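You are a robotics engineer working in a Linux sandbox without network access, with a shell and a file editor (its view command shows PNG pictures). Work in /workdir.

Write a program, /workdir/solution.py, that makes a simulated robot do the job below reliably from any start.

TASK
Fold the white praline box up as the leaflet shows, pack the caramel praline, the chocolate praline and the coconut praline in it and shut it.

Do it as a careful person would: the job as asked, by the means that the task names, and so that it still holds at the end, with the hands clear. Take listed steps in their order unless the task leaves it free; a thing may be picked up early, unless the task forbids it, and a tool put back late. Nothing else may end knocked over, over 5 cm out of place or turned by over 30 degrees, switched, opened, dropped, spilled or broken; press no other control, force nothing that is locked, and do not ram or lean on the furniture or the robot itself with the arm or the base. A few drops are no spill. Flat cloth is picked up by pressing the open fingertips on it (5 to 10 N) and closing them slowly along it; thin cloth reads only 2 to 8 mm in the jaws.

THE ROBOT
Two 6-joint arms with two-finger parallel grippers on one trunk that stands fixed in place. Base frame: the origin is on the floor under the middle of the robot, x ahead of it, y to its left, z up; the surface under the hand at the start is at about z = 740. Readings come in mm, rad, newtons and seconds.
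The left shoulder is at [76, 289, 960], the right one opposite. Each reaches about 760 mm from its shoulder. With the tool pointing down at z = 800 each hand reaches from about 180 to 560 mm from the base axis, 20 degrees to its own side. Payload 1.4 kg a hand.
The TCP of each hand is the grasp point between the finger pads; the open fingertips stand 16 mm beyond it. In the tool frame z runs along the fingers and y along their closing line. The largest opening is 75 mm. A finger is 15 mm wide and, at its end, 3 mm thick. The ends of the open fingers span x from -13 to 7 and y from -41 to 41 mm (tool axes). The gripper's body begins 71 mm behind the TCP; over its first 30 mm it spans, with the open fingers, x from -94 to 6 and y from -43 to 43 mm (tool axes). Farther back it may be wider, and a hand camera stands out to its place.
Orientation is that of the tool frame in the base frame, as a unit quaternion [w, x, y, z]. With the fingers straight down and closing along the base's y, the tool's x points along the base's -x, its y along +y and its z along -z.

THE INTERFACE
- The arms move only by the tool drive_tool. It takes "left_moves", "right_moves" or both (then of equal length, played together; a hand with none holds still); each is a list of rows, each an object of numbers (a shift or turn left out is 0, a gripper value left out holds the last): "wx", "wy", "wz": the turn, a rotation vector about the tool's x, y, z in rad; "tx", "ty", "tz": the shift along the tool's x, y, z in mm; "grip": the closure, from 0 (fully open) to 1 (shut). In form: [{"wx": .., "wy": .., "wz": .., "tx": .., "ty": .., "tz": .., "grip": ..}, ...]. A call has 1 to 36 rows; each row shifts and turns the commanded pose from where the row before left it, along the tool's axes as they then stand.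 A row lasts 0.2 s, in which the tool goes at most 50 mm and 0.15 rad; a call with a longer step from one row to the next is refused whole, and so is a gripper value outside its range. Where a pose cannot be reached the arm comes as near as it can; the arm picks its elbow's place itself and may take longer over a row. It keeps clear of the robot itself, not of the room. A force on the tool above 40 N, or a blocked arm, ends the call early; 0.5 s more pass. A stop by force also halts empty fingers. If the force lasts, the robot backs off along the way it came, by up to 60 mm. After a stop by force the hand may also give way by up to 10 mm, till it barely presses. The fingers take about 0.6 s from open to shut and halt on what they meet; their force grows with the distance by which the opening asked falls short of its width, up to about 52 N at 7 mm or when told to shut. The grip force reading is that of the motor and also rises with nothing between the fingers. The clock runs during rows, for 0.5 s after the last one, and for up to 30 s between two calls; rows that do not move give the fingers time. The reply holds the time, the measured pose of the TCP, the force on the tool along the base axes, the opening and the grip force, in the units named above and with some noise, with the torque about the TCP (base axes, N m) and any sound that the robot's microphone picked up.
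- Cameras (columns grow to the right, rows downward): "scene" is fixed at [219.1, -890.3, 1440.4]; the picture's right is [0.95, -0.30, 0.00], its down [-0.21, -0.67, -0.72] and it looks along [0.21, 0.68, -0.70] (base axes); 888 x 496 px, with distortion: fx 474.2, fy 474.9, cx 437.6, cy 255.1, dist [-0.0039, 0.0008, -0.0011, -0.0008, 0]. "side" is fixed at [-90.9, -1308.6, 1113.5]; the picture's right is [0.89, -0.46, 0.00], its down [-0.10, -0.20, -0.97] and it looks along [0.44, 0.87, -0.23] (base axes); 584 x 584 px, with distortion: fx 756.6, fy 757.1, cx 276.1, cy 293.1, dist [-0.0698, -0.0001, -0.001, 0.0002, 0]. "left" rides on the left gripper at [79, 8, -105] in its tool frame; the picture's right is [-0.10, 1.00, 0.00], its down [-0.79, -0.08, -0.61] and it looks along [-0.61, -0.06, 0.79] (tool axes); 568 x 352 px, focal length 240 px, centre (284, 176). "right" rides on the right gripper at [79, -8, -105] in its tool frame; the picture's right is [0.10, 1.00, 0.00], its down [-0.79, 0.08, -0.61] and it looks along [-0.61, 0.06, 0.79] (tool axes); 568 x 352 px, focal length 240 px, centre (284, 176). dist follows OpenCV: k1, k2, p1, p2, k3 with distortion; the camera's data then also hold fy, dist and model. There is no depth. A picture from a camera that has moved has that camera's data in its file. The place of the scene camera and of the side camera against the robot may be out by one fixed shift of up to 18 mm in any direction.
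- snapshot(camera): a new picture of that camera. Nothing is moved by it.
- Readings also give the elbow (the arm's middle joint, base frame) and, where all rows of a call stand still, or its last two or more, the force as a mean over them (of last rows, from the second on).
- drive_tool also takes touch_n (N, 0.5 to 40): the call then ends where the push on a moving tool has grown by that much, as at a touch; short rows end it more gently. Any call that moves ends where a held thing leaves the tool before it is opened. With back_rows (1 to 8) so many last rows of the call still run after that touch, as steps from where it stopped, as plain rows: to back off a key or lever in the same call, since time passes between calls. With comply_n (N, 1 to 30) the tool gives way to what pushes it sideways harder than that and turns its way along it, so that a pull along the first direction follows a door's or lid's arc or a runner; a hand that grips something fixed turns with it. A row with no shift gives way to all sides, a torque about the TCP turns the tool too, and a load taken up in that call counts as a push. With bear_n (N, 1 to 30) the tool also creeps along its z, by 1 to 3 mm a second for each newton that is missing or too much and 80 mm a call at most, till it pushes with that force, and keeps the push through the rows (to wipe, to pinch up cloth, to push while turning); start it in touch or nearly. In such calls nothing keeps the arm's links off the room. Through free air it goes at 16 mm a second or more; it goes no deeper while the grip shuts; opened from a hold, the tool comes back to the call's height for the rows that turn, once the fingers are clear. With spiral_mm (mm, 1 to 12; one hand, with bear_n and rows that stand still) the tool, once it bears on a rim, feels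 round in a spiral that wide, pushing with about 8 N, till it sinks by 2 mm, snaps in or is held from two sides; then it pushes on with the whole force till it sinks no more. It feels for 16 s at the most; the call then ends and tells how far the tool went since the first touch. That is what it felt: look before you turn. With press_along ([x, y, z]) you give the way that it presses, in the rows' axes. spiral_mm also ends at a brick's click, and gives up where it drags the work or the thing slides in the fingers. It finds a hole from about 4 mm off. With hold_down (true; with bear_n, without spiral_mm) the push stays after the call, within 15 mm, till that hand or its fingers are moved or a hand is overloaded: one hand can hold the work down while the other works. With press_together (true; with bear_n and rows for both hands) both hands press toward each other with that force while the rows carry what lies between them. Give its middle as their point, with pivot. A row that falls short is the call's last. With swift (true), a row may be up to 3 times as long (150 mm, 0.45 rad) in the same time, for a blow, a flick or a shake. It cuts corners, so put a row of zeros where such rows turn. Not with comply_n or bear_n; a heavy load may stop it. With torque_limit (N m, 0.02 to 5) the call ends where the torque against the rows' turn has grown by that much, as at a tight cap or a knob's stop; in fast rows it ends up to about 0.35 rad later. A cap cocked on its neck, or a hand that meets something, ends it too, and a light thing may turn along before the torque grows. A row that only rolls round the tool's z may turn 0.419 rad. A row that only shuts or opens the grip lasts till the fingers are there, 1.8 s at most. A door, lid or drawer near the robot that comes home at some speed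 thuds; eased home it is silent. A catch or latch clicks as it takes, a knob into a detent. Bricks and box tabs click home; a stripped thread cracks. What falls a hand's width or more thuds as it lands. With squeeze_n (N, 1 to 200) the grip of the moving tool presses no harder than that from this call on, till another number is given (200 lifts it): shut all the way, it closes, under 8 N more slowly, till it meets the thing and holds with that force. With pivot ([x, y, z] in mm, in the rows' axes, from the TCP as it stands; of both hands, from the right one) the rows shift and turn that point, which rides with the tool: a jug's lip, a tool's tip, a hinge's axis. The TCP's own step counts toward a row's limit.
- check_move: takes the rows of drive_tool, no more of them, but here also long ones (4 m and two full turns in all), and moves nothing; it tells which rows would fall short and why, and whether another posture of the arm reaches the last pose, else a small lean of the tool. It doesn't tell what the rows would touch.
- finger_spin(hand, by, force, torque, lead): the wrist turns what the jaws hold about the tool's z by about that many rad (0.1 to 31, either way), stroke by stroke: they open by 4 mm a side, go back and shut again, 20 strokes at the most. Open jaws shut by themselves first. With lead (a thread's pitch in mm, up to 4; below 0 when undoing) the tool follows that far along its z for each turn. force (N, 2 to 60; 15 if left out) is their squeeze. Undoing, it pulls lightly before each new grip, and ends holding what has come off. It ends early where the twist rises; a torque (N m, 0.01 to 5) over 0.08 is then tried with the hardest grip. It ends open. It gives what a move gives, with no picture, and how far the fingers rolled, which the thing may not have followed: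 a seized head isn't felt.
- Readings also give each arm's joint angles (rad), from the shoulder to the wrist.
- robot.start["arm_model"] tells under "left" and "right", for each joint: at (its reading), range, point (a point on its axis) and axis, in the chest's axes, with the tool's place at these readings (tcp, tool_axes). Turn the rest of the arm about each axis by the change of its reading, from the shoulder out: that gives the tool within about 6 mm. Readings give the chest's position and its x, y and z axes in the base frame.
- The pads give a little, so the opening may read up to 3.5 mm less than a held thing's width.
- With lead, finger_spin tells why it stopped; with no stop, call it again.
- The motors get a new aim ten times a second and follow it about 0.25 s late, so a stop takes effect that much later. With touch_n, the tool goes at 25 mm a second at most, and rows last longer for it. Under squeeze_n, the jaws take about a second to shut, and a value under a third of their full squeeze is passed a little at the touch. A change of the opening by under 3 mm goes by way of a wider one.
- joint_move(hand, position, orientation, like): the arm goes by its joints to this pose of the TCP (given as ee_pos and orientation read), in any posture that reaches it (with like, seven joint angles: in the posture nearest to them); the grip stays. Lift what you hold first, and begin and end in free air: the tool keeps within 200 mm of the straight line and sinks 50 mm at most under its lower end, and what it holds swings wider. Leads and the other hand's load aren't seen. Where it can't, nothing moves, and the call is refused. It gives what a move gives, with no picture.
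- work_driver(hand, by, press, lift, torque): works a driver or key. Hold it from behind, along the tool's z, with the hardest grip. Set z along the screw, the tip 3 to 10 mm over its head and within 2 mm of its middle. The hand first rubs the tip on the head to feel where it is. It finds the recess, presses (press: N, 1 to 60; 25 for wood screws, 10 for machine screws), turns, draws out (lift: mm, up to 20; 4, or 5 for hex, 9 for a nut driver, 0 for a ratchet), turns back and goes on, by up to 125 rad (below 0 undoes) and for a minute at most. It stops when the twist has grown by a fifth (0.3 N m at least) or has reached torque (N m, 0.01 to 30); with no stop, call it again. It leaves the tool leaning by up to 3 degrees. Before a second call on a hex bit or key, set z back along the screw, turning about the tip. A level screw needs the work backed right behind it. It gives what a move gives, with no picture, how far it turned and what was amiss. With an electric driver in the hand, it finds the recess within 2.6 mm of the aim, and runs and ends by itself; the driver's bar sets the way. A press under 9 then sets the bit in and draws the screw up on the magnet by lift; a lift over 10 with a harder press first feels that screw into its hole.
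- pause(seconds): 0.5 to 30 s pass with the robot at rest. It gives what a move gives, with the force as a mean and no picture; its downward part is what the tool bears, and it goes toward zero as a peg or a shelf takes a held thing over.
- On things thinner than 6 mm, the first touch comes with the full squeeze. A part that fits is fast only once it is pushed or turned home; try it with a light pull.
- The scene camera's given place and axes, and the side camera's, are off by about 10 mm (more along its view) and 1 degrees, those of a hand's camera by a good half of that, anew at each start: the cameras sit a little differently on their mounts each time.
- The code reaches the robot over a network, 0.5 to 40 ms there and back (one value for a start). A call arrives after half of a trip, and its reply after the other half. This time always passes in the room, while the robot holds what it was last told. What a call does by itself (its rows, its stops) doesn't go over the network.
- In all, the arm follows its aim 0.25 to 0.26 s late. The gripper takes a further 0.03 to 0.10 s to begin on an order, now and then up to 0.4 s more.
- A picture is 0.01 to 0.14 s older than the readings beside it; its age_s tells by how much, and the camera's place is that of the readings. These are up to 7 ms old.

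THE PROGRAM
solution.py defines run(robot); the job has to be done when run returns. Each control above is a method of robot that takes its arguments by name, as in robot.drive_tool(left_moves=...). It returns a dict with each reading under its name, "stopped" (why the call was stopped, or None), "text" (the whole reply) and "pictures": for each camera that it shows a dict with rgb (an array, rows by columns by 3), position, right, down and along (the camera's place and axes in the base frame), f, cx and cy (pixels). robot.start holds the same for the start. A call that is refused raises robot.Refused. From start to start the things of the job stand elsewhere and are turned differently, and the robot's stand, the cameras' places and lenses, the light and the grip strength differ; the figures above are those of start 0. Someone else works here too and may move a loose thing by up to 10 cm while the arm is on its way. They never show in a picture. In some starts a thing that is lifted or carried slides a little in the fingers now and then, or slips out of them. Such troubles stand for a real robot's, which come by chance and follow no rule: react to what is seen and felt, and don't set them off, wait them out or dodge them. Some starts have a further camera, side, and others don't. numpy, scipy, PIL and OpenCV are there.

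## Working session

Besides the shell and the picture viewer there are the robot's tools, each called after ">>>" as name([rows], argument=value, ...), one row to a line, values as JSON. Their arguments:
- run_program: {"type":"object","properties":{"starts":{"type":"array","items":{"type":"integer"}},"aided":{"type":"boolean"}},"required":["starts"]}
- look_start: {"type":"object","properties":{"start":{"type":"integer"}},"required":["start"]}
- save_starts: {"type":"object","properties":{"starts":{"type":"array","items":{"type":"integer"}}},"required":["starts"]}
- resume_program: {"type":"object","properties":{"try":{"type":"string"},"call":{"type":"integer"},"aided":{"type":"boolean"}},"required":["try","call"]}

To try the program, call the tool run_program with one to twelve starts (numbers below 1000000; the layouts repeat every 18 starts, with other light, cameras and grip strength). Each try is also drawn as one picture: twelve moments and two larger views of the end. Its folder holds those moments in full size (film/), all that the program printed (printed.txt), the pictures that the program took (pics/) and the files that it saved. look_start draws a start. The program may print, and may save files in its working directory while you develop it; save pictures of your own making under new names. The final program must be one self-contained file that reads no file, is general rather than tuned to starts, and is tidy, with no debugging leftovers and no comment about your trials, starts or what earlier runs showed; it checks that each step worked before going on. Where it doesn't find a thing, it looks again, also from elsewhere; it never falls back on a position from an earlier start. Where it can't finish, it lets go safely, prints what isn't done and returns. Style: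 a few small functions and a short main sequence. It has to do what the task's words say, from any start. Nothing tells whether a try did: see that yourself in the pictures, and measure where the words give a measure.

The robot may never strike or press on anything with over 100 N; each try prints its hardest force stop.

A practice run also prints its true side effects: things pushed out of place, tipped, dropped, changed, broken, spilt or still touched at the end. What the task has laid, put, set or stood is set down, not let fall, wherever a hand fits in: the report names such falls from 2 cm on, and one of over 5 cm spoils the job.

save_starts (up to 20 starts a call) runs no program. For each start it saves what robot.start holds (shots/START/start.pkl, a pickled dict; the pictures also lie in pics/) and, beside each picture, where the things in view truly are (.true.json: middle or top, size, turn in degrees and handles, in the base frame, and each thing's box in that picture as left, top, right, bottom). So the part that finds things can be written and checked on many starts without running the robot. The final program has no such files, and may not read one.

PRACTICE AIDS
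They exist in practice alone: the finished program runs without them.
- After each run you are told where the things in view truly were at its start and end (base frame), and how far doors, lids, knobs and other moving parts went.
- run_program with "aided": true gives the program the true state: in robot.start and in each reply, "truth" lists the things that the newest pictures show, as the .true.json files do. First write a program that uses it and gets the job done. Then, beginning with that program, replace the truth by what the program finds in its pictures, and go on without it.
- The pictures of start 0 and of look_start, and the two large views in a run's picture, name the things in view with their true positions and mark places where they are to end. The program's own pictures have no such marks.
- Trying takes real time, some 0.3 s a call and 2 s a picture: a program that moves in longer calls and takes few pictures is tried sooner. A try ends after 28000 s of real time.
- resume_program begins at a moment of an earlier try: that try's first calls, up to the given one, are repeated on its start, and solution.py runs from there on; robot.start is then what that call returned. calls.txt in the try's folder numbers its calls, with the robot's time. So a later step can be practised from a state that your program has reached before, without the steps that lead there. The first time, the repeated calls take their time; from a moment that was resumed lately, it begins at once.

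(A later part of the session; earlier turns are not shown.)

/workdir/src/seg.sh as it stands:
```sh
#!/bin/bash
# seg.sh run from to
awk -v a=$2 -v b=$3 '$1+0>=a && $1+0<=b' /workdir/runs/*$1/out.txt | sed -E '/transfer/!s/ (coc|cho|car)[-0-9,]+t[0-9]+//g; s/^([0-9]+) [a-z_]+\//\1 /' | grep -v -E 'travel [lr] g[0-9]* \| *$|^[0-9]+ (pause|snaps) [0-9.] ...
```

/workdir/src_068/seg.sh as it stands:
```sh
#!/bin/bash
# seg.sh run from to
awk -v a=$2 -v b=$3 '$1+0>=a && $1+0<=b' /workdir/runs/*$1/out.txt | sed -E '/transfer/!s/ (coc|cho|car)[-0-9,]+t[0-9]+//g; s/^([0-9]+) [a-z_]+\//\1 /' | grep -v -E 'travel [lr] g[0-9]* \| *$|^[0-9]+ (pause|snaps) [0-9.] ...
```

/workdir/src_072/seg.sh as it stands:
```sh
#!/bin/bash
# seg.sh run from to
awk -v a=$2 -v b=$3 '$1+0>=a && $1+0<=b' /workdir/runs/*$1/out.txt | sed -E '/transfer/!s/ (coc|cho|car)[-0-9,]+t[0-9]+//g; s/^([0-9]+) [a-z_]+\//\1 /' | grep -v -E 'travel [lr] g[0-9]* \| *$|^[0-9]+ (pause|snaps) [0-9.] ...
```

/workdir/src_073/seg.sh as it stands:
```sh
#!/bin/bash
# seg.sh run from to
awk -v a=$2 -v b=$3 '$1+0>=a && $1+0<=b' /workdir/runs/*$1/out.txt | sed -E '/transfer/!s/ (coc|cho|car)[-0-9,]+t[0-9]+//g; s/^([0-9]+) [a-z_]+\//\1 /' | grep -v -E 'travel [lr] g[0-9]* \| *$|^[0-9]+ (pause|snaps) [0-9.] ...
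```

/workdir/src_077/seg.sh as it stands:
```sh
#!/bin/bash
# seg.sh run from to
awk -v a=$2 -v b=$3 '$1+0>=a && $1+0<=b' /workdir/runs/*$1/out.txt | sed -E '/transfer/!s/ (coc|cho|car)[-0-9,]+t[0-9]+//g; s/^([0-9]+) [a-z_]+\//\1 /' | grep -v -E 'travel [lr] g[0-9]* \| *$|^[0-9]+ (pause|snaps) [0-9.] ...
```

>>> run_program(starts=[1,2,5,7], aided=true)

```text
start 1: the program ran to its end; ended at 1106 s after 657 calls; force stops 1, the hardest at 40 N; side effects: none; picture: runs/078_start1/film.png
truly, at the start (base frame, mm): white praline box middle [390.0, -150.0, 741.0], turned -177.0 degrees; caramel praline middle [306.0, 267.0, 758.0], turned 35.0 degrees; white praline box inside top [390.0, -152.0, 743.0], turned -177.0 degrees; chocolate praline middle [352.0, 202.0, 758.0], turned 75.0 degrees; coconut praline middle [397.0, 136.0, 758.0], turned 115.0 degrees; white praline box right front ear middle [263.0, -29.0, 741.0], turned to -0.0 degrees (shut 90.0, open 0.0); praline board middle [352.0, 202.0, 745.0], turned -145.0 degrees; white praline box right side middle [269.0, -156.0, 741.0], turned to 0.0 degrees (shut 90.0, open 0.0); white praline box front wall middle [385.0, -24.0, 741.0], turned to -0.0 degrees (shut 90.0, open 0.0); white praline box wall top middle [383.0, 5.0, 741.0], turned to -0.0 degrees (shut 90.0, open 0.0); white praline box inner wall middle [382.0, 32.0, 741.0], turned to 0.0 degrees (shut 90.0, open 0.0); white praline box right back ear middle [275.0, -282.0, 741.0], turned to 0.0 degrees (shut 90.0, open 0.0); white praline box left front ear middle [506.0, -18.0, 741.0], turned to -0.0 degrees (shut 90.0, open 0.0); white praline box left side middle [512.0, -145.0, 741.0], turned to 0.0 degrees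 (shut 90.0, open 0.0); white praline box back wall middle [396.0, -277.0, 741.0], turned to -0.0 degrees (shut 90.0, open 0.0); red napkin middle [601.0, 360.0, 753.0], its own corners [[669.0, 344.0, 741.0], [676.0, 424.0, 751.0], [499.0, 339.0, 741.0], [608.0, 261.0, 742.0]], 35% lying open
truly, at the end (base frame, mm): white praline box middle [389.0, -112.0, 741.0], turned -179.0 degrees; caramel praline middle [358.0, -150.0, 751.0], turned -14.0 degrees; white praline box inside top [389.0, -114.0, 743.0], turned -179.0 degrees; chocolate praline middle [422.0, -74.0, 751.0], turned 48.0 degrees; coconut praline middle [353.0, -69.0, 751.0], turned 106.0 degrees; praline board middle [352.0, 201.0, 745.0], turned -145.0 degrees; white praline box right back ear middle [323.0, -212.0, 767.0], turned to 89.8 degrees (shut 90.0, open 0.0); white praline box back wall middle [392.0, -215.0, 767.0], turned to 87.6 degrees (shut 90.0, open 0.0); white praline box left back ear middle [460.0, -209.0, 767.0], turned to 89.7 degrees (shut 90.0, open 0.0); red napkin middle [601.0, 360.0, 753.0], its own corners [[669.0, 344.0, 741.0], [676.0, 424.0, 751.0], [499.0, 339.0, 741.0], [608.0, 261.0, 742.0]], 35% lying open; white praline box lid middle [390.0, -119.0, 788.0], turned to 94.3 degrees (shut 90.0, open 0.0); white praline box right lid wing middle [298.0, -119.0, 768.0], turned to 92.0 degrees (shut 90.0, open 0.0); white praline box right side middle [293.0, -115.0, 767.0], turned to 89.6 degrees (shut 90.0, open 0.0); white praline box wall top middle [387.0, -14.0, 792.0], turned to 78.2 degrees (shut 90.0, open 0.0); white praline box right front ear middle [320.0, -15.0, 767.0], turned to 89.6 degrees (shut 90.0, open 0.0); white praline box front wall middle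 [387.0, -11.0, 767.0], turned to 89.6 degrees (shut 90.0, open 0.0)
truly, parts that move: white praline box right front ear turns from 90 (shut) to 0 (open) degrees: -0 at the start, -3.7 to 149.7 on the way, 89.6 at the end; white praline box right side turns from 90 (shut) to 0 (open) degrees: 0 at the start, 0 to 137 on the way, 89.6 at the end; white praline box front wall turns from 90 (shut) to 0 (open) degrees: -0 at the start, -1.4 to 90.6 on the way, 89.6 at the end; white praline box wall top turns from 90 (shut) to 0 (open) degrees: -0 at the start, -2.1 to 80.8 on the way, 78.2 at the end; white praline box inner wall turns from 90 (shut) to 0 (open) degrees: 0 at the start, 0 to 135.1 on the way, 101 at the end; white praline box right back ear turns from 90 (shut) to 0 (open) degrees: 0 at the start, -3.8 to 150.3 on the way, 89.8 at the end; white praline box left front ear turns from 90 (shut) to 0 (open) degrees: -0 at the start, -6.1 to 147.7 on the way, 89.6 at the end; white praline box left side turns from 90 (shut) to 0 (open) degrees: 0 at the start, 0 to 138.6 on the way, 89.6 at the end

start 2: the program ran to its end; ended at 1140 s after 667 calls; force stops 1, the hardest at 40 N; side effects: none; picture: runs/078_start2/film.png
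truly, at the start (base frame, mm): white praline box middle [312.0, -199.0, 741.0], turned 152.0 degrees; caramel praline middle [481.0, 121.0, 758.0], turned -88.0 degrees; white praline box inside top [312.0, -200.0, 743.0], turned 152.0 degrees; chocolate praline middle [401.0, 118.0, 758.0], turned -48.0 degrees; coconut praline middle [321.0, 115.0, 758.0], turned -8.0 degrees; praline board middle [401.0, 118.0, 745.0], turned 92.0 degrees; white praline box right front ear middle [265.0, -29.0, 741.0], turned to -0.0 degrees (shut 90.0, open 0.0); white praline box inner wall middle [398.0, -37.0, 741.0], turned to 0.0 degrees (shut 90.0, open 0.0); white praline box wall top middle [385.0, -62.0, 741.0], turned to -0.0 degrees (shut 90.0, open 0.0); white praline box front wall middle [372.0, -87.0, 741.0], turned to -0.0 degrees (shut 90.0, open 0.0); white praline box right side middle [205.0, -141.0, 741.0], turned to 0.0 degrees (shut 90.0, open 0.0); white praline box left side middle [420.0, -256.0, 741.0], turned to 0.0 degrees (shut 90.0, open 0.0); white praline box back wall middle [253.0, -310.0, 741.0], turned to -0.0 degrees (shut 90.0, open 0.0); white praline box left front ear middle [480.0, -143.0, 741.0], turned to -0.0 degrees (shut 90.0, open 0.0); white praline box left back ear middle [360.0, -367.0, 741.0], turned to 0.0 degrees (shut 90.0, open 0.0); red napkin middle [551.0, 310.0, 753.0], its own corners [[619.0, 294.0, 741.0], [626.0, 374.0, 751.0], [450.0, 289.0, 741.0], [558.0, 210.0, 742.0]], 35% lying open
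truly, at the end (base frame, mm): white praline box middle [386.0, -138.0, 741.0], turned 179.0 degrees; caramel praline middle [348.0, -172.0, 751.0], turned -125.0 degrees; white praline box inside top [386.0, -139.0, 743.0], turned 179.0 degrees; chocolate praline middle [424.0, -99.0, 751.0], turned -53.0 degrees; coconut praline middle [346.0, -100.0, 751.0], turned -72.0 degrees; white praline box right back ear middle [316.0, -235.0, 767.0], turned to 89.7 degrees (shut 90.0, open 0.0); white praline box back wall middle [384.0, -240.0, 767.0], turned to 87.6 degrees (shut 90.0, open 0.0); red napkin middle [551.0, 310.0, 753.0], its own corners [[619.0, 294.0, 741.0], [626.0, 374.0, 751.0], [450.0, 289.0, 741.0], [558.0, 210.0, 742.0]], 35% lying open; praline board middle [401.0, 118.0, 745.0], turned 92.0 degrees; white praline box left back ear middle [453.0, -237.0, 767.0], turned to 89.7 degrees (shut 90.0, open 0.0); white praline box lid middle [386.0, -145.0, 788.0], turned to 94.3 degrees (shut 90.0, open 0.0); white praline box right lid wing middle [294.0, -140.0, 768.0], turned to 88.3 degrees (shut 90.0, open 0.0); white praline box right side middle [290.0, -136.0, 767.0], turned to 89.6 degrees (shut 90.0, open 0.0); white praline box left lid wing middle [479.0, -144.0, 768.0], turned to 88.6 degrees (shut 90.0, open 0.0); white praline box left side middle [483.0, -139.0, 767.0], turned to 89.6 degrees (shut 90.0, open 0.0); white praline box wall top middle [388.0, -39.0, 792.0], turned to 81.1 degrees (shut 90.0, open 0.0)
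truly, parts that move: white praline box right front ear turns from 90 (shut) to 0 (open) degrees: -0 at the start, -1.6 to 149.6 on the way, 89.6 at the end; white praline box inner wall turns from 90 (shut) to 0 (open) degrees: 0 at the start, 0 to 134 on the way, 98.1 at the end; white praline box wall top turns from 90 (shut) to 0 (open) degrees: -0 at the start, -1.7 to 83.8 on the way, 81.1 at the end; white praline box front wall turns from 90 (shut) to 0 (open) degrees: -0 at the start, -1.3 to 90.7 on the way, 89.5 at the end; white praline box right side turns from 90 (shut) to 0 (open) degrees: 0 at the start, 0 to 135.6 on the way, 89.6 at the end; white praline box left side turns from 90 (shut) to 0 (open) degrees: 0 at the start, 0 to 138.4 on the way, 89.6 at the end; white praline box back wall turns from 90 (shut) to 0 (open) degrees: -0 at the start, -0.9 to 90.5 on the way, 87.6 at the end; white praline box left front ear turns from 90 (shut) to 0 (open) degrees: -0 at the start, -5.8 to 149.9 on the way, 89.6 at the end

start 5: the program ran to its end; ended at 1381 s after 808 calls; force stops 1, the hardest at 40 N; side effects: none; picture: runs/078_start5/film.png
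truly, at the start (base frame, mm): white praline box middle [434.0, -189.0, 741.0], turned 151.0 degrees; caramel praline middle [306.0, 178.0, 758.0], turned 51.0 degrees; white praline box inside top [433.0, -190.0, 743.0], turned 151.0 degrees; chocolate praline middle [368.0, 127.0, 758.0], turned 91.0 degrees; coconut praline middle [430.0, 77.0, 758.0], turned 131.0 degrees; white praline box right side middle [328.0, -130.0, 741.0], turned to 0.0 degrees (shut 90.0, open 0.0); white praline box right back ear middle [267.0, -240.0, 741.0], turned to 0.0 degrees (shut 90.0, open 0.0); white praline box right front ear middle [390.0, -18.0, 741.0], turned to -0.0 degrees (shut 90.0, open 0.0); white praline box back wall middle [373.0, -300.0, 741.0], turned to -0.0 degrees (shut 90.0, open 0.0); white praline box front wall middle [495.0, -78.0, 741.0], turned to -0.0 degrees (shut 90.0, open 0.0); white praline box wall top middle [509.0, -53.0, 741.0], turned to -0.0 degrees (shut 90.0, open 0.0); white praline box right lid wing middle [214.0, -355.0, 741.0], turned to 0.0 degrees (shut 90.0, open 0.0); white praline box inner wall middle [523.0, -29.0, 741.0], turned to 0.0 degrees (shut 90.0, open 0.0); white praline box left side middle [540.0, -248.0, 741.0], turned to 0.0 degrees (shut 90.0, open 0.0); white praline box lid middle [314.0, -406.0, 741.0], turned to -0.0 degrees (shut 90.0, open 0.0); white praline box left back ear middle [479.0, -358.0, 741.0], turned to 0.0 degrees (shut 90.0, open 0.0)
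truly, at the end (base frame, mm): white praline box middle [410.0, -105.0, 742.0], turned -178.0 degrees; caramel praline middle [379.0, -141.0, 752.0], turned 42.0 degrees; white praline box inside top [410.0, -107.0, 743.0], turned -178.0 degrees; chocolate praline middle [444.0, -65.0, 751.0], turned 68.0 degrees; coconut praline middle [373.0, -65.0, 751.0], turned 136.0 degrees; white praline box lid flap middle [423.0, -415.0, 875.0], turned to 49.1 degrees (shut 90.0, open 0.0); white praline box right lid wing middle [328.0, -330.0, 816.0], turned to 90.5 degrees (shut 90.0, open 0.0); white praline box lid middle [420.0, -335.0, 798.0], turned to 36.0 degrees (shut 90.0, open 0.0); white praline box left lid wing middle [512.0, -322.0, 816.0], turned to 86.2 degrees (shut 90.0, open 0.0); praline board middle [331.0, 143.0, 745.0], turned -140.0 degrees; white praline box right back ear middle [345.0, -207.0, 767.0], turned to 87.8 degrees (shut 90.0, open 0.0); white praline box back wall middle [415.0, -232.0, 742.0], turned to -0.3 degrees (shut 90.0, open 0.0); white praline box left back ear middle [483.0, -201.0, 767.0], turned to 87.3 degrees (shut 90.0, open 0.0); red napkin middle [651.0, 259.0, 753.0], its own corners [[719.0, 243.0, 741.0], [726.0, 324.0, 751.0], [550.0, 239.0, 741.0], [658.0, 160.0, 742.0]], 35% lying open; white praline box wall top middle [406.0, -7.0, 792.0], turned to 79.4 degrees (shut 90.0, open 0.0); white praline box right side middle [313.0, -109.0, 767.0], turned to 88.7 degrees (shut 90.0, open 0.0)
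truly, parts that move: white praline box right side turns from 90 (shut) to 0 (open) degrees: 0 at the start, 0 to 137.8 on the way, 88.7 at the end; white praline box right back ear turns from 90 (shut) to 0 (open) degrees: 0 at the start, -4.9 to 150.2 on the way, 87.8 at the end; white praline box right front ear turns from 90 (shut) to 0 (open) degrees: -0 at the start, -4.7 to 150 on the way, 89.6 at the end; white praline box back wall turns from 90 (shut) to 0 (open) degrees: -0 at the start, -1.9 to 9.7 on the way, -0.3 at the end; white praline box front wall turns from 90 (shut) to 0 (open) degrees: -0 at the start, -2 to 90.6 on the way, 89.5 at the end; white praline box wall top turns from 90 (shut) to 0 (open) degrees: -0 at the start, -3.7 to 81.9 on the way, 79.4 at the end; white praline box right lid wing turns from 90 (shut) to 0 (open) degrees: 0 at the start, 0 to 151.9 on the way, 90.5 at the end; white praline box inner wall turns from 90 (shut) to 0 (open) degrees: 0 at the start, 0 to 133.3 on the way, 99.6 at the end

start 7: the program ran to its end; ended at 1097 s after 655 calls; force stops 4, the hardest at 40 N; side effects: none; picture: runs/078_start7/film.png
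truly, at the start (base frame, mm): white praline box middle [386.0, -9.0, 741.0], turned 172.0 degrees; caramel praline middle [342.0, 279.0, 758.0], turned 76.0 degrees; white praline box inside top [386.0, -10.0, 743.0], turned 172.0 degrees; chocolate praline middle [419.0, 259.0, 758.0], turned 116.0 degrees; coconut praline middle [497.0, 239.0, 758.0], turned 156.0 degrees; white praline box right side middle [265.0, 8.0, 741.0], turned to 0.0 degrees (shut 90.0, open 0.0); white praline box right back ear middle [248.0, -117.0, 741.0], turned to 0.0 degrees (shut 90.0, open 0.0); white praline box right front ear middle [283.0, 134.0, 741.0], turned to -0.0 degrees (shut 90.0, open 0.0); white praline box back wall middle [369.0, -134.0, 741.0], turned to -0.0 degrees (shut 90.0, open 0.0); praline board middle [419.0, 259.0, 745.0], turned -104.0 degrees; white praline box front wall middle [403.0, 117.0, 741.0], turned to -0.0 degrees (shut 90.0, open 0.0); white praline box inner wall middle [411.0, 173.0, 741.0], turned to 0.0 degrees (shut 90.0, open 0.0); white praline box wall top middle [407.0, 145.0, 741.0], turned to -0.0 degrees (shut 90.0, open 0.0); white praline box left side middle [506.0, -25.0, 741.0], turned to 0.0 degrees (shut 90.0, open 0.0); white praline box right lid wing middle [241.0, -243.0, 741.0], turned to 0.0 degrees (shut 90.0, open 0.0); white praline box left back ear middle [489.0, -150.0, 741.0], turned to 0.0 degrees (shut 90.0, open 0.0)
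truly, at the end (base frame, mm): white praline box middle [391.0, -112.0, 741.0], turned -178.0 degrees; caramel praline middle [358.0, -148.0, 751.0], turned 24.0 degrees; white praline box inside top [391.0, -114.0, 743.0], turned -178.0 degrees; chocolate praline middle [423.0, -67.0, 751.0], turned 123.0 degrees; coconut praline middle [349.0, -69.0, 751.0], turned 129.0 degrees; praline board middle [419.0, 259.0, 745.0], turned -104.0 degrees; white praline box right back ear middle [326.0, -213.0, 767.0], turned to 89.6 degrees (shut 90.0, open 0.0); white praline box back wall middle [394.0, -215.0, 767.0], turned to 87.6 degrees (shut 90.0, open 0.0); white praline box left back ear middle [463.0, -209.0, 767.0], turned to 89.6 degrees (shut 90.0, open 0.0); blue dish cloth middle [581.0, -622.0, 759.0], its own corners [[471.0, -668.0, 746.0], [565.0, -585.0, 741.0], [704.0, -550.0, 741.0], [579.0, -676.0, 741.0]], 34% lying open; red napkin middle [601.0, 460.0, 753.0], its own corners [[669.0, 444.0, 741.0], [676.0, 524.0, 751.0], [499.0, 439.0, 741.0], [608.0, 361.0, 742.0]], 35% lying open; white praline box lid middle [391.0, -119.0, 788.0], turned to 94.4 degrees (shut 90.0, open 0.0); white praline box right lid wing middle [299.0, -120.0, 768.0], turned to 88.9 degrees (shut 90.0, open 0.0); white praline box right side middle [294.0, -115.0, 767.0], turned to 89.6 degrees (shut 90.0, open 0.0); white praline box wall top middle [388.0, -14.0, 792.0], turned to 80.9 degrees (shut 90.0, open 0.0); white praline box right front ear middle [321.0, -16.0, 767.0], turned to 89.6 degrees (shut 90.0, open 0.0)
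truly, parts that move: white praline box right side turns from 90 (shut) to 0 (open) degrees: 0 at the start, 0 to 136.3 on the way, 89.6 at the end; white praline box right back ear turns from 90 (shut) to 0 (open) degrees: 0 at the start, -2.7 to 149.8 on the way, 89.6 at the end; white praline box right front ear turns from 90 (shut) to 0 (open) degrees: -0 at the start, -2.6 to 149.9 on the way, 89.6 at the end; white praline box back wall turns from 90 (shut) to 0 (open) degrees: -0 at the start, -2.9 to 90.5 on the way, 87.6 at the end; white praline box front wall turns from 90 (shut) to 0 (open) degrees: -0 at the start, -1.3 to 90.6 on the way, 89.5 at the end; white praline box inner wall turns from 90 (shut) to 0 (open) degrees: 0 at the start, 0 to 134.1 on the way, 98.2 at the end; white praline box wall top turns from 90 (shut) to 0 (open) degrees: -0 at the start, -5.1 to 83.7 on the way, 80.9 at the end; white praline box left side turns from 90 (shut) to 0 (open) degrees: 0 at the start, 0 to 138.6 on the way, 89.6 at the end
```

```bash
cd /workdir/src; ./o.py 4
```

```text
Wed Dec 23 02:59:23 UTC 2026
078_start1 [31 stage 0 t=24] 34:NS0 46:NS12 58:NS32 >395,-200 61:NS32 73:NS39 85:NS44 [108 calibrated t=143] 111:FS0 123:FS24 135:FS38 B48 148:FS80 [148 far side t=226] >400,-200 151:NS44 B45 164:NS79 [164 stage 1 t=252] >400,-200 167:FF-1 188:FF87 191:FB-1 212:FB88 215:NF-1 236:NF88 239:NB-1 260:NB89 [260 stage 2 t=410] 263:IW2 275:IW9 287:IW24 B48 300:IW77 >400,-130 [300 inner wall creased t=489] 303 315 322:FW4(0) 334:FW18(14) [349 rolled t=572] 367:FW87 [367 stage 3 t=596] >400,-130 370:FG0 382:FG22 394:FG37 B48 407:FG80 418:FG92 [418 far wing t=702] >400,-130 421:NW1 433:NW23 <the right arm: row 2: the force on the tool passed its limit at 40 N >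 443:NW20 455:NW37 B45 468:NW77 479:NW82(86) 490:NW92 [490 near wing t=840] >400,-130 493:TF2 505:TF17 517:TF33 B7 530:TF53 [530 stage 4 t=912] 535 <538 PRAL coc 408,129,757> <541 PRAL car 317,263,757 coc 408,132,757 cho 362,198,757> <544 PRAL car 319,265,757> <556 PRAL car 358,-151,757> 559 <562 PRAL coc 409,131,757 cho 364,197,757> <565 PRAL car 361,-132,757 coc 411,135,757 cho 364,197,757> <577 PRAL coc 408,130,757 cho 424,-76,757 car 363,-150,757> 580 <583 PRAL car 362,-144,757 coc 407,129,757 cho 424,-73,757> <586 PRAL car 364,-135,757 coc 409,131,757> <598 PRAL car 361,-149,757 coc 356,-71,757 cho 423,-76,757> [598 stage 5 t=994] 602:BW1 LID0 608:TF52 [617 lid lifted t=1029] 624:BW26 LID0 627:BW26 LID0 [641 tucked t=1074] 654:BW87 LID95 [654 stage 6 t=1097] [657 end t=1106]
078_start2 [31 stage 0 t=25] 34:FS0 46:FS24 >375,-200 49:FS24 61:FS44 [84 calibrated t=105] 87:FS44 B48 100:FS81 [100 far side t=130] >400,-200 103 115 118:NS0 130:NS26(22) <the right arm: row 3: the force on the tool passed its limit at 40 N > 140:NS22(18) 152:NS35 B48 165:NS79 [165 stage 1 t=241] >400,-200 168:FF-1 189:FF89 192:FB-1 213:FB89 216:NF-1 237:NF89 240:NB-1 261:NB89 [261 stage 2 t=403] 264:IW2 276:IW10 288:IW22 300:IW35 B48 313:IW77 >390,-130 [313 inner wall creased t=511] 316 328 335:FW3 347:FW15 [370 rolled t=599] 390:FW86(90) [390 stage 3 t=626] >390,-130 393:FG0 405:FG12 417:FG32 B48 430:FG81 441:FG92 [441 far wing t=736] >400,-130 444:NW0 456:NW13 468:NW31 B48 481:NW80 492:NW84 503:NW89 [503 near wing t=865] >400,-130 506:TF3 518:TF21 530:TF35 B7 543:TF55 sh0.78 [543 stage 4 t=943] 548:sh0.73 <551 PRAL car 487,119,757 cho 407,118,757> <554 PRAL car 488,123,757> <566 PRAL car 347,-164,757> 569:sh0.77 <572 PRAL cho 407,119,757 coc 331,118,757 car 354,-154,757> <575 PRAL car 349,-146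,757 cho 407,121,757> <587 PRAL cho 426,-94,757> 590:sh0.71 <593 PRAL car 348,-155,757 coc 329,118,757 cho 422,-88,757> <596 PRAL coc 328,118,757> <608 PRAL car 349,-164,757 coc 348,-95,757 cho 424,-95,757> [608 stage 5 t=1026] 612:BW1 LID0 618:TF52 [627 lid lifted t=1063] 634:BW26 LID0 637:BW26 LID0 [651 tucked t=1107] 664:BW88 LID95 [664 stage 6 t=1130] [667 end t=1140]
078_start5 [31 stage 0 t=24] 34:NS0 46:NS24(20) >395,-205 49:NS24(20) 61:NS47 73:NS49 [96 calibrated t=119] 99:FS0 111:FS21 sh0.65 123:FS33(37) sh0.63 <PRINT BADLOOK False 9,5,0> B48 136:FS80 [136 far side t=197] >400,-205 139:NS47 B48 152:NS81 [152 stage 1 t=223] >400,-205 155:FF-2 176:FF86 179:FB-1 200:FB89 203:NF-0 224:NF88 227:NB-1 248:NB89 [248 stage 2 t=383] 251:IW2 263:IW16 275:IW28 B48 288:IW77 >400,-165 [288 inner wall creased t=461] 291 303 310:FW3 322:FW16 [338 rolled t=545] 360:FW86(90) [360 stage 3 t=576] >400,-130 363:sh0.75 <the flap is not between the fingers> 374:sh0.73 386:sh0.67 389:FG1 401:FG4 413:FG24 425:FG41 B48 438:FG80 449:FG92 [449 far wing t=738] >400,-130 452:NW1 464:NW23 <the right arm: row 16: the force on the tool passed its limit at 40 N > 473:NW23 B48 486:NW84 497:NW89 508:NW89 519:NW91 [519 near wing t=876] >400,-130 522:TF2 534:TF12 547:TF32 B7 560:TF53 [560 stage 4 t=952] 565:sh0.77 <568 PRAL coc 360,78,757> <571 PRAL car 259,201,757 coc 362,79,757 cho 310,140,757> <574 PRAL car 260,202,757 coc 362,80,757 cho 311,140,757> <586 PRAL car 350,-144,757> 589 <592 PRAL car 352,-138,757 coc 362,79,757 cho 310,140,757> <595 PRAL coc 361,80,757 cho 311,140,757> <607 PRAL cho 417,-71,757> 610 <613 PRAL car 351,-140,757 coc 361,78,757 cho 415,-68,757> <616 PRAL coc 361,78,757> <628 PRAL car 350,-144,757 coc 346,-71,757 cho 414,-72,757> [628 stage 5 t=1034] 632:BW1 LID0 638:TF52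 [647 lid lifted t=1069] 654:BW0 LID34 657:BW0 LID33 [671 tucked t=1114] 684:BW2 LID34 687:BW1 LID35 [701 tucked t=1172] 714:BW1 LID37 717:BW0 LID39 [731 tucked t=1234] 744:BW0 LID40 747:BW0 LID40 [761 tucked t=1293] 774:BW1 LID41 777:BW0 LID42 [791 tucked t=1351] <EXC the lid does not stay shut ['main:1405', 'shut_lid:1307']> [808 end t=1381]
078_start7 [31 stage 0 t=25] 34:NS0 46:NS22 58:NS40 >395,-200 61:NS39 73:NS49 [96 calibrated t=129] 99:FS0 111:FS25 B48 124:FS80 [124 far side t=184] >400,-200 127:NS49 B45 140:NS79 [140 stage 1 t=209] >400,-200 143:FF-2 164:FF88 167:FB-1 188:FB89 191:NF-1 212:NF88 215:NB-1 236:NB89 [236 stage 2 t=368] 239:IW2 <the right arm: row 12: the force on the tool passed its limit at 40 N > 248:IW4 260:IW17 272:IW25(29) B48 285:IW77 >400,-130 [285 inner wall creased t=457] 288 300 307:FW2 319:FW15 <the left arm: row 5: the force on the tool passed its limit at 40 N > 333:FW14 [347 rolled t=558] 371:FW86(90) [371 stage 3 t=591] >400,-130 374:FG0 <the right arm: row 11: the force on the tool passed its limit at 40 N > 383:FG0 395:FG22 407:FG39 B48 420:FG80 431:FG94 [431 far wing t=711] >400,-130 434:NW2 <the right arm: row 11: the force on the tool passed its limit at 40 N > 443:NW2 455:NW22 467:NW38 B45 480:NW79 491:NW89 [491 near wing t=830] >400,-130 494:TF8(0) 506:TF17 518:TF38 B7 531:TF55 sh0.79 [531 stage 4 t=903] 536 <539 PRAL coc 502,226,757 cho 426,249,757 car 351,270,757> <542 PRAL car 349,272,757 coc 503,229,757 cho 426,251,757> <554 PRAL car 350,-151,757> 557:sh0.78 <560 PRAL coc 504,227,757 cho 427,249,757> <563 PRAL coc 501,231,757 cho 426,251,757> <575 PRAL car 355,-147,757 cho 420,-72,757> 578:sh0.74 <581 PRAL coc 504,228,757> <584 PRAL coc 504,230,757> <596 PRAL car 351,-148,757 coc 347,-74,757 cho 417,-74,757> [596 stage 5 t=987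] 600:BW1 LID0 606:TF52 [615 lid lifted t=1022] 622:BW26 LID0 625:BW26 LID0 [639 tucked t=1066] 652:BW87 LID95 [652 stage 6 t=1088] [655 end t=1097]
```

```bash
cd /workdir/src; ./seg.sh 078_start5 632 684 | cut -c1-170; echo; ./seg.sh 078_start7 606 652 | cut -c1-170; grep -n -o "^[0-9]* .*board[-0-9,]*" /workdir/runs/078_start5/out.txt | cut -c1-160
```

```text
632 LOOK BW1(0) LID0(-0) at -23,-3,0 sh0.94 3s
634 approach l e 2,1,-3 F 0,-1,3 g0 | 
635 back_up l e -2,-2,1 F 2,1,2 g0 | 
638 LOOK TF52(53) at -24,0,1 sh0.93 1s
640 approach r e 0,3,-1 F 0,1,1 g29 | 
641 take_flap r e 5,0,-1 F -1,0,3 g29 | 
642 take_flap r e -2,-2,-6 F -7,-7,0 g3 | 409,-111 h92 TF78
643 shut r e -2,-2,-6 F -4,-4,1 g3/13 | 
644 lift_lid r e -3,1,2 F -6,1,0 g3/14 | t9 FS89 LID75 TF51
645 pause 4 | IW100
646 lift_lid r e 1,0,-2 F 3,6,-1 g3/13 | 409,-117 t0 LID41 TF53
647 lift_lid r e 1,-1,0 F 1,0,-4 g60 | LID33
648 let_go l e -2,-3,0 F 1,2,2 g14 | 
649 withdraw l e 3,-3,-3 F 1,6,-3 g14 | 
650 travel l g14 | FB72
652 travel r e -1,0,-2 F -1,4,-4 g75 | 
654 LOOK BW0(-0) LID34(33) at -23,-2,-1 sh0.97 3s
657 LOOK BW0(-0) LID33(33) at -21,-2,-1 sh0.93 3s
659 approach l e 3,1,-3 F -1,0,2 g0 | 
660 back_up l e -1,1,0 F 3,5,2 g0 | 
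662 travel r e -3,-3,2 F 2,3,-1 g0 | 
663 swing_lid r e 0,1,0 F 0,0,3 g0 | 
664 swing_lid r e -3,0,-2 F -2,-6,2 g0 | 409,-115 LID83
665 swing_lid r e -1,2,0 F 0,-1,3 g0 | NB88 FB87
666 tuck_in l e 0,0,1 F 7,11,-4 g42 | LID36
667 tuck_in l e 3,3,-4 F 5,5,0 g42 | 
668 tuck_in r e -1,1,-4 F -3,-4,1 g0 | 
669 tuck_in r e 3,4,-2 F -1,-3,-3 g0 | 
670 tuck_in l e -11,4,7 F -1,-2,2 g32 | 
671 tuck_in l e -9,4,7 F 0,1,2 g32 | 
672 tuck_in l e 2,2,-3 F 4,6,1 g32 | 
673 tuck_in l e -3,-1,3 F 4,5,1 g0 | 
674 tuck_in l e 13,9,-27 F -2,-3,2 g0 | 
676 tuck_in l e 3,1,-2 F -4,-6,-3 g0 | 
677 tuck_in r e -1,1,-1 F -1,-4,-3 g0 | 
678 let_go l e 4,3,-3 F -2,-3,0 g14 | 
679 withdraw l e 1,-1,0 F 0,2,-3 g14 | 
680 travel l g14 | TF54
682 travel r e -1,2,3 F -1,1,-3 g75 | 
684 LOOK BW2(-0) LID34(36) at -21,-1,0 sh0.98 3s

606 LOOK TF52(54) at 4,-6,0 sh0.82 1s
608 approach r e 1,2,-4 F -1,0,4 g28 | 
609 take_flap r e 1,1,-1 F -5,-3,1 g28 | 
610 take_flap r e -3,1,-9 F -4,-3,1 g2 | 389,-114 h92 TF78
611 shut r e -3,1,-9 F -4,-4,0 g2/55 | 
612 lift_lid r e -3,-1,1 F -8,3,-4 g2/55 | 390,-108 t1 LID12 TF61
613 pause 4 | LID11
614 lift_lid r e 1,-1,0 F 4,7,-2 g2/55 | 390,-109 t0 LID1
615 lift_lid r e 1,-3,2 F 2,-1,-3 g60 | LID-1 TF54
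616 let_go l e -1,-3,-2 F 1,1,3 g14 | 390,-114
617 withdraw l e 3,-2,-2 F 0,3,-4 g14 | 
618 travel l g14 | NB87 FB87 BW27
620 travel r e 0,-1,1 F -2,0,-3 g75 | 
622 LOOK BW26(27) LID0(-1) at 5,-7,-2 sh0.96 3s
625 LOOK BW26(27) LID0(-1) at 3,-7,-1 sh0.95 3s
627 approach l e 3,0,-1 F -1,0,2 g0 | 
628 back_up l e 0,-1,-2 F 4,10,3 g0 | 
630 travel r e -4,-4,1 F 3,6,-1 g0 | 
631 swing_lid r e 3,1,-1 F 4,4,1 g0 | 
632 swing_lid r e -5,1,-4 F -2,0,0 g0 | 391,-113 LID8
633 swing_lid r e 3,-1,5 F 1,-2,4 g0 | 391,-112 BW90 LID65 TF53
634 tuck_in l e 0,0,-1 F 6,7,-2 g42 | NB90 FB90
635 tuck_in l e 1,2,1 F 0,0,3 g42 | 391,-113 LID71
636 tuck_in r e -1,2,-2 F -1,-1,3 g0 | 
637 tuck_in r e 4,5,-2 F -2,-4,-2 g0 | 
638 tuck_in l e -2,2,6 F 3,0,5 g32 | NB89 FB89 BW86 LID76 TF99
639 tuck_in l e -2,1,3 F 1,-5,2 g32 | BW87 LID83
640 tuck_in l e 0,-1,1 F 4,4,2 g31 | LID88 TF90
641 tuck_in l e -2,-1,3 F 4,5,2 g0 | 
642 tuck_in l e 4,4,-7 F 3,3,10 g0 | NB90 FB90 BW88 LID94 TF85
644 tuck_in l e 4,4,-4 F -7,-10,-2 g0 | 
645 tuck_in r e -1,1,-1 F -1,-4,-2 g0 | 
646 let_go l e 4,4,-2 F -4,-6,0 g14 | 
647 withdraw l e 1,1,-1 F 0,1,-3 g14 | 
648 travel l g14 | NS90 FS90
650 travel r e -1,0,6 F -1,1,-1 g75 | 
652 LOOK BW87(88) LID95(94) at 4,-8,-1 sh0.89 3s
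1:1 park/travel l g75 | e board123,42
37:57 shift_box/withdraw r e -1,0,1 F 0,0,-4 g44 | e board110,48
```

```bash
cd /workdir/src; for s in 1 2 5 7; do grep -E "(take_flap|twist_ear|transfer)/shut" /workdir/runs/078_start$s/out.txt | grep -o " g[0-9/]*" | tr -d '\n'; echo; done; ./seg.sh 078_start5 363 374 | cut -c1-150; ./seg.sh 078_start7 319 326 | cut -c1-190; for s in 1 2 5 7; do grep -E "click" /workdir/runs/078_start$s/out.txt | cut -c1-150; done; grep -h "passed its limit" /workdir/runs/07[78]*/out.txt | grep -v PRINT | cut -c1-110
```

```text
 g7/12 g3/35 g2/35 g2/38 g2/51 g2/51 g2/51 g2/52 g2/16 g2/51 g2/51 g2/28 g3/27 g2/51 g51/9 g52/11 g51/11 g2/52
 g3/15 g3/17 g2/61 g4/12 g2/60 g2/60 g2/60 g2/60 g2/60 g2/60 g2/60 g3/15 g2/61 g3/8 g51/11 g51/11 g50/11 g2/29
 g2/53 g2/27 g4/8 g2/42 g2/53 g2/53 g2/53 g2/53 g2/13 g2/53 g2/53 g0/39 g2/53 g2/53 g6/25 g3/17 g51/11 g51/11 g50/10 g3/13
 g3/16 g2/55 g3/13 g2/55 g2/55 g2/55 g2/55 g3/9 g2/55 g2/55 g2/55 g4/6 g2/55 g51/10 g51/12 g51/12 g2/55
363 LOOK at -24,0,0 sh0.75 1s
365 approach r e 1,3,-1 F -1,-2,2 g16 | 
366 take_flap r e 0,-21,21 F 0,-2,8 g16 | 439,-153 t31 BW10 LID4 FG3
367 take_flap r e -6,5,-16 F 0,-1,4 g0 | 437,-159 h92 t0 FB62 BW0 LID0 FG1
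368 shut r e -6,5,-16 F 0,-2,4 g0/39 | 
369 let_go r e -4,7,-14 F -1,1,-2 g14 | 442,-160 FB67
370 withdraw r e -3,1,-4 F 0,0,-3 g14 | FB70
372 travel r e 4,3,2 F -1,1,-4 g75 | 
374 LOOK at -21,-4,0 sh0.73 0s
319 LOOK FW15(13) at 1,-8,-1 sh0.96 1s
321 approach l e 1,1,-2 F 0,-1,3 g75 | 
322 raise_fro l e 2,-1,1 F 1,1,1 g75 |  stopped in row 5 (left hand): the force on the tool passed its limit at 40 N (the readings are from after the stop); the commanded pose is now the mea
323 let_go l e 0,0,0 F 1,1,1 g75 | 
324 withdraw l e 1,-1,1 F -1,-1,-6 g75 | FW14
325 lift_off r e 3,2,4 F -2,1,6 g30 | 
326 withdraw r e 1,1,-2 F -1,-6,-4 g30 | 
357 press_hom/shut l e 11,4,-13 F -3,-3,0 g9/8 | 390,-112 h90 t0 NS89 FS89 WT81 IW100 BW0 heard: click, click
379 fold_fron/press_hom l e 3,-2,-6 F -2,-3,-2 g13 | 393,-128 t3 NS89 FS89 FW89 WT82 IW97 heard: click, click
349 fold_fron/press_hom l e 7,3,-8 F 2,2,-3 g13 | NS89 FS89 WT81 IW98 BW-2 heard: click, click
360 fold_fron/press_hom l e 11,3,-8 F -2,-1,-2 g13 | WT83 IW96 heard: click, click
37 prise/prise r e -3,6,1 F 0,0,1 g56 | 491,-252 stopped in row 11 (right hand): the force on the tool passed 
46 prise/prise r e -2,2,1 F 1,0,2 g58 | 490,-251 stopped in row 12 (right hand): the force on the tool passed 
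66 prise/prise r e -3,5,2 F 1,0,1 g56 | 486,-249 stopped in row 15 (right hand): the force on the tool passed 
292 prise/prise r e 2,1,1 F 2,-1,0 g45 | 398,-233 NB87 IW1 stopped in row 12 (right hand): the force on the to
49 prise/prise r e 2,-3,4 F 0,-2,0 g44 | 287,-203 FS17 FB1 FW1 FG1 stopped in row 16 (right hand): the force o
49 prise/prise r e -4,6,4 F 1,0,2 g48 | 419,-198 NS23 stopped in row 16 (right hand): the force on the tool pa
437 fold_flap/take_flap r e 3,17,-20 F 1,1,1 g30 | NW20 stopped in row 2 (right hand): the force on the tool p
134 fold_flap/take_flap r e -2,26,-23 F 0,0,1 g28 | 389,-203 NS13 FS79 stopped in row 3 (right hand): the forc
467 prise/prise r e 2,-1,1 F -1,0,4 g36 | 417,-124 NW24 stopped in row 16 (right hand): the force on the tool 
242 prise/prise r e 3,1,3 F 1,-1,2 g45 | NF87 FF87 NB87 IW1 stopped in row 12 (right hand): the force on the t
322 fold_fron/raise_fro l e 2,-1,1 F 1,1,1 g75 |  stopped in row 5 (left hand): the force on the tool passed i
377 prise/prise r e -1,-3,2 F 0,8,2 g43 | 398,-110 FG1 stopped in row 11 (right hand): the force on the tool p
437 prise/prise r e -1,0,3 F 2,2,2 g43 | 401,-112 NW1 stopped in row 11 (right hand): the force on the tool pa
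```

```bash
cd /workdir/src; export OMP_NUM_THREADS=1; ./seg.sh 078_start1 335 366 | cut -c1-110; H=0.75 python3 vt.py 2 1.3 078_start5:111:f 078_start5:123:f 078_start7:494:f 078_start7:652:f
```

```text
336 approach l e 2,3,-4 F 2,-1,5 g74 | 
337 raise_fro l e 0,-2,0 F 3,1,3 g74 | 
338 raise_fro l e 2,0,-1 F 6,3,2 g75 | NF88 FF88 FW83
339 raise_fro l e 0,0,-1 F 7,1,1 g75 | FW84
340 roll_down l e -3,0,2 F 8,5,2 g41 | NS78 NF90 FF90 FW90 WT2 IW87
341 roll_down l e -3,1,-1 F 4,3,10 g39 | NS80 NF91 FF91 FW91 WT6 IW102
342 roll_down l e -1,0,-17 F -1,0,7 g43 | 392,-124 NS83 FS83 NF90 FF90 FW90 WT7 IW119
343 roll_down l e -4,-1,-14 F -1,2,4 g40 | 392,-123 h89 NS85 FS85 WT8 IW125
344 roll_down l e 4,0,-19 F 1,1,0 g17 | 391,-116 NS87 FS87 WT48 IW121 stopped in row 24 (left hand): the held 
345 press_aga r e 12,2,3 F -3,-2,19 g30 | 391,-118 h90 NS88 FS88 WT49 IW123
346 roll_down l e 5,-1,-18 F -5,-4,1 g15 | 392,-116 h89 WT52 IW120 stopped in row 3 (left hand): the held thin
347 press_aga r e 12,2,3 F -2,2,19 g29 | 392,-118 h90 WT56
348 roll_down l e 7,0,-19 F -4,-2,0 g12 | 
349 shut l e 7,2,-19 F -4,-4,1 g9/32 | FW91 WT58 IW121
350 lift_off r e 11,1,4 F 1,-2,3 g29 | FW90
351 withdraw r e 0,0,-1 F -2,-1,-3 g30 | 392,-116 WT59
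353 travel r g30 | 391,-116 IW120
354 approach r e -1,-1,0 F 2,-6,1 g0 | 
355 held_down r e -1,7,-2 F -4,-4,30 g0 | t1 WT60 IW119 BW-1
356 press_hom l e 9,3,-14 F -4,-4,-5 g12 | 390,-114 h89 t2 WT70 IW108 BW-3
357 shut l e 11,4,-13 F -3,-3,0 g9/8 | 390,-112 h90 t0 NS89 FS89 WT81 IW100 BW0 heard: click, click
358 lift_off r e 4,3,7 F -5,10,3 g0 | 
359 withdraw r e 1,-2,2 F -2,-1,-3 g0 | 
360 travel r g0 | 391,-114 t1
361 let_go l e 7,4,-6 F 0,-2,-3 g63 | t0 WT79
362 withdraw l e 3,1,-1 F 2,-1,-4 g63 | 
365 travel r e 3,-1,5 F 2,0,0 g75 | 
```

View /workdir/view/a.png

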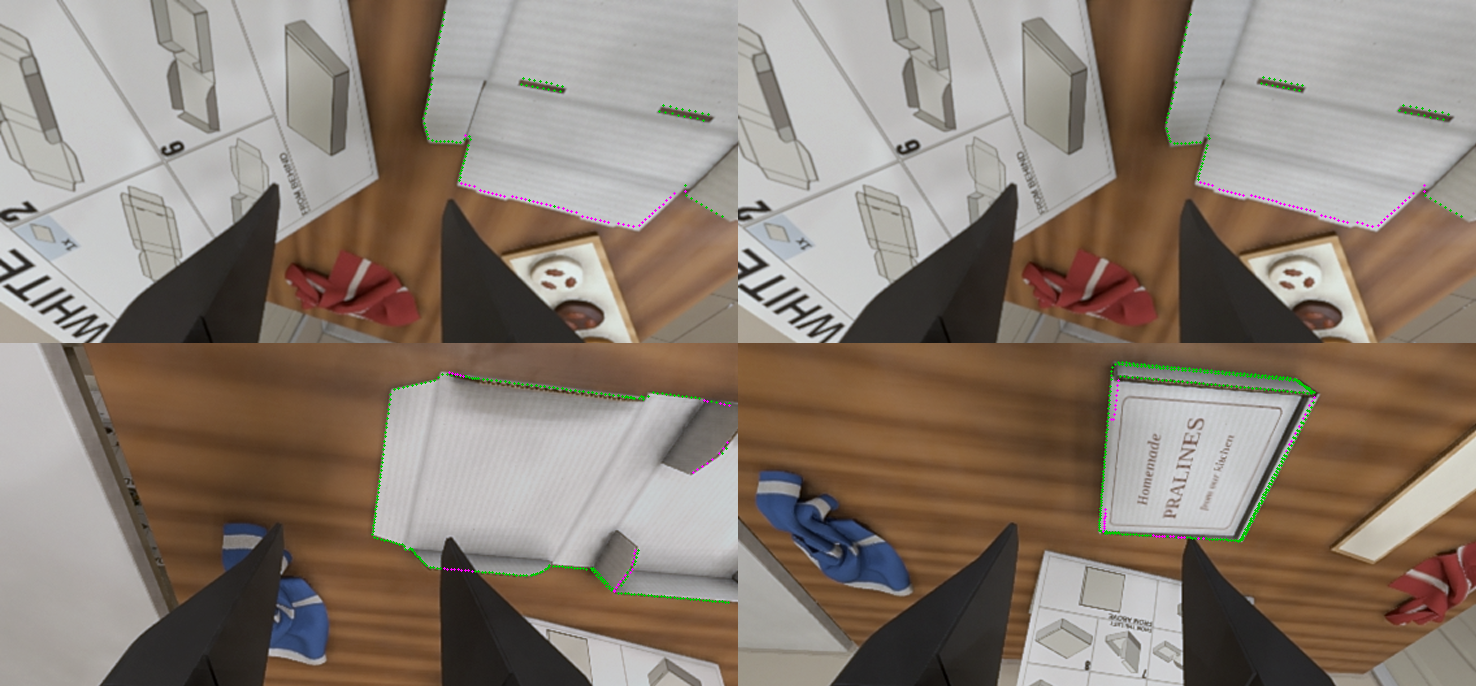

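```bash
cd /workdir/src; grep -h "^CAL" /workdir/runs/07[78]*/out.txt | cut -c5-230 | sed 's/, /,/g'; grep LOOK /workdir/runs/078_start5/out.txt | sed -E 's/ LOOK//; s/ [0-9]+s$//; s/ at / /' | head -32 | tr '\n' ';'
```

```text
right True [3.0,3.9,-7.5,0.3,0.1,-0.2,0.1,-0.7,-0.1,-0.9,-1.1,0.7,-0.0,-0.0,-3.4,-0.4,-0.7,0.0] [0.95,0.07,0.98,0.97,0.99,0.96,0.91,0.96,0.99,0.99]
left True [-7.3,2.7,8.6,-0.4,0.2,-0.1,0.8,-1.3,-1.2,0.8,3.6,-2.5,-2.7,-6.1,-10.5,0.6,-0.7,-0.0] [0.93,0.95,0.88,0.93,0.94,0.95,0.97]
right True [1.4,7.0,0.4,-0.1,-0.4,-0.1,-0.0,-0.7,-0.4,-3.7,1.1,2.5,0.0,0.0,0.4,0.2,-0.3,-0.0] [1.0,0.94,0.99,0.99,0.99,0.99,0.98,1.0,0.91,0.99]
left True [0.3,-2.0,-4.1,-0.1,-0.4,0.3,-0.4,-0.5,-1.2,-0.0,-0.3,1.2,13.3,-2.1,-3.5,0.9,-0.7,0.0] [0.98,1.0,0.94,0.98,0.92,1.0,1.0]
right True [3.7,-4.4,1.4,-0.0,0.2,-0.3,0.0,-0.7,-0.1,-0.6,2.1,4.5,0.0,0.0,-0.6,-0.1,-0.3,0.0] [0.96,0.95,0.95,0.99,0.94,0.99,0.99,0.94,0.96,0.9]
left True [-0.6,0.7,-2.7,0.1,-0.9,0.7,1.6,-0.7,-0.9,-0.1,1.2,3.4,7.7,3.4,-3.8,0.8,-0.8,-0.1] [0.98,0.97,0.92,0.98,0.92,0.95,0.96]
right True [-2.5,3.1,-4.3,-0.5,0.1,-0.8,0.0,-0.9,0.3,-1.7,1.6,-1.8,0.0,-0.0,-0.4,-0.1,-0.5,0.0] [0.97,1.0,0.92,0.88,1.0,0.93,0.99,0.99,0.95,0.87]
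left True [12.1,-6.0,0.8,0.3,-0.2,-0.4,1.0,-0.9,-0.7,-1.2,1.1,3.8,1.3,-3.7,-4.6,0.6,-0.8,-0.0] [0.74,0.93,0.81,0.72,0.92,0.95,0.92]
right True [7.4,-1.2,-2.0,-0.3,0.7,-0.6,0.0,-0.3,-0.8,-2.3,0.6,0.1,-0.0,0.0,-0.6,-0.0,-0.6,-0.0] [0.95,0.92,0.96,1.0,0.96,0.99,0.99,0.95,0.99,0.95]
left True [1.2,2.4,-6.7,-0.3,0.3,-0.2,-0.1,-0.2,-1.3,-1.7,-1.3,1.8,2.4,-0.6,-3.7,0.7,-0.9,0.0] [0.97,0.96,0.9,0.97,0.92,0.97,0.95]
right True [-2.1,-0.7,2.4,-0.1,0.9,0.2,-0.0,-1.1,-0.2,-1.7,-0.7,3.3,-0.0,-0.0,0.7,-0.2,0.2,-0.0] [1.0,1.0,0.95,0.99,1.0,0.99,1.0,0.98,1.0,0.88]
left True [0.8,0.3,4.0,-0.7,-0.3,0.3,0.0,-0.4,0.0,1.9,-1.5,0.3,18.8,4.7,-4.8,0.7,-1.3,0.0] [0.98,1.0,0.93,0.99,0.87,0.99,0.99]
right True [2.3,-1.1,3.2,-0.5,-0.0,-0.4,-0.0,-0.5,0.1,4.5,-0.1,-1.4,0.0,-0.0,-5.1,0.1,-0.7,-0.0] [0.96,1.0,0.94,0.93,0.98,0.97,0.99,0.99,0.94,0.85]
left True [-5.3,-0.9,-3.5,-0.4,-0.1,-0.2,0.3,-0.8,-1.0,0.2,-0.2,-2.2,-21.9,-1.9,-3.8,0.8,-0.5,-0.0] [0.98,0.97,0.95,0.98,0.88,0.95,0.94]
right True [2.6,3.2,5.8,0.3,-0.2,-0.1,-0.0,-1.3,0.6,-1.6,1.8,-1.1,0.0,-0.0,2.3,-0.3,0.1,-0.0] [0.99,1.0,0.96,0.99,0.93,1.0,0.99,0.97,0.93,1.0]
left True [3.1,-4.1,-0.1,-0.1,0.3,0.3,1.1,-1.2,-0.3,1.0,0.4,0.6,12.3,-3.3,-5.0,0.6,-0.4,-0.0] [0.94,0.96,0.96,0.98,0.92,0.95,0.96]
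34 NS0(0) -24,-1,-1 sh0.99;46 NS24(20) -26,2,0 sh0.97;49 NS24(20) -25,3,0 sh0.98;61 NS47(46) -25,-3,0 sh0.99;73 NS49(47) -25,-3,0 sh0.99;99 FS0(0) -20,0,0 sh0.98;111 FS21(22) -18,3,0 sh0.65;123 FS33(37) -16,4,0 sh0.63;PRINT BADLOOK False 9,5,0;136 FS80(79) -23,0,0 sh1.00;139 NS47(47) -23,0,0 sh0.81;152 NS81(79) -24,0,0 sh0.92;155 FF-2(-1) -21,0,0 sh0.93;176 FF86(85) -21,-1,0 sh0.99;179 FB-1(-1) -22,-2,0 sh0.99;200 FB89(87) -23,-2,0 sh1.00;203 NF-0(-1) -22,-1,0 sh0.98;224 NF88(88) -23,-2,-1 sh0.97;227 NB-1(-1) -23,-3,0 sh0.99;248 NB89(88) -22,-2,0 sh0.95;251 IW2(0) -24,-1,0 sh0.89;263 IW16(15) -23,3,-1 sh0.81;275 IW28(29) -23,2,-1 sh0.87;288 IW77(76) -22,0,-1 sh0.91;291 -21,0,0 sh0.88;303 -23,-1,0 sh0.90;310 FW3(0) -23,-1,0 sh0.97;322 FW16(14) -24,-1,-1 sh0.97;360 FW86(90) -23,-2,0 sh0.91;363 -24,0,0 sh0.75;374 -21,-4,0 sh0.73;386 -22,-1,0 sh0.67;
```

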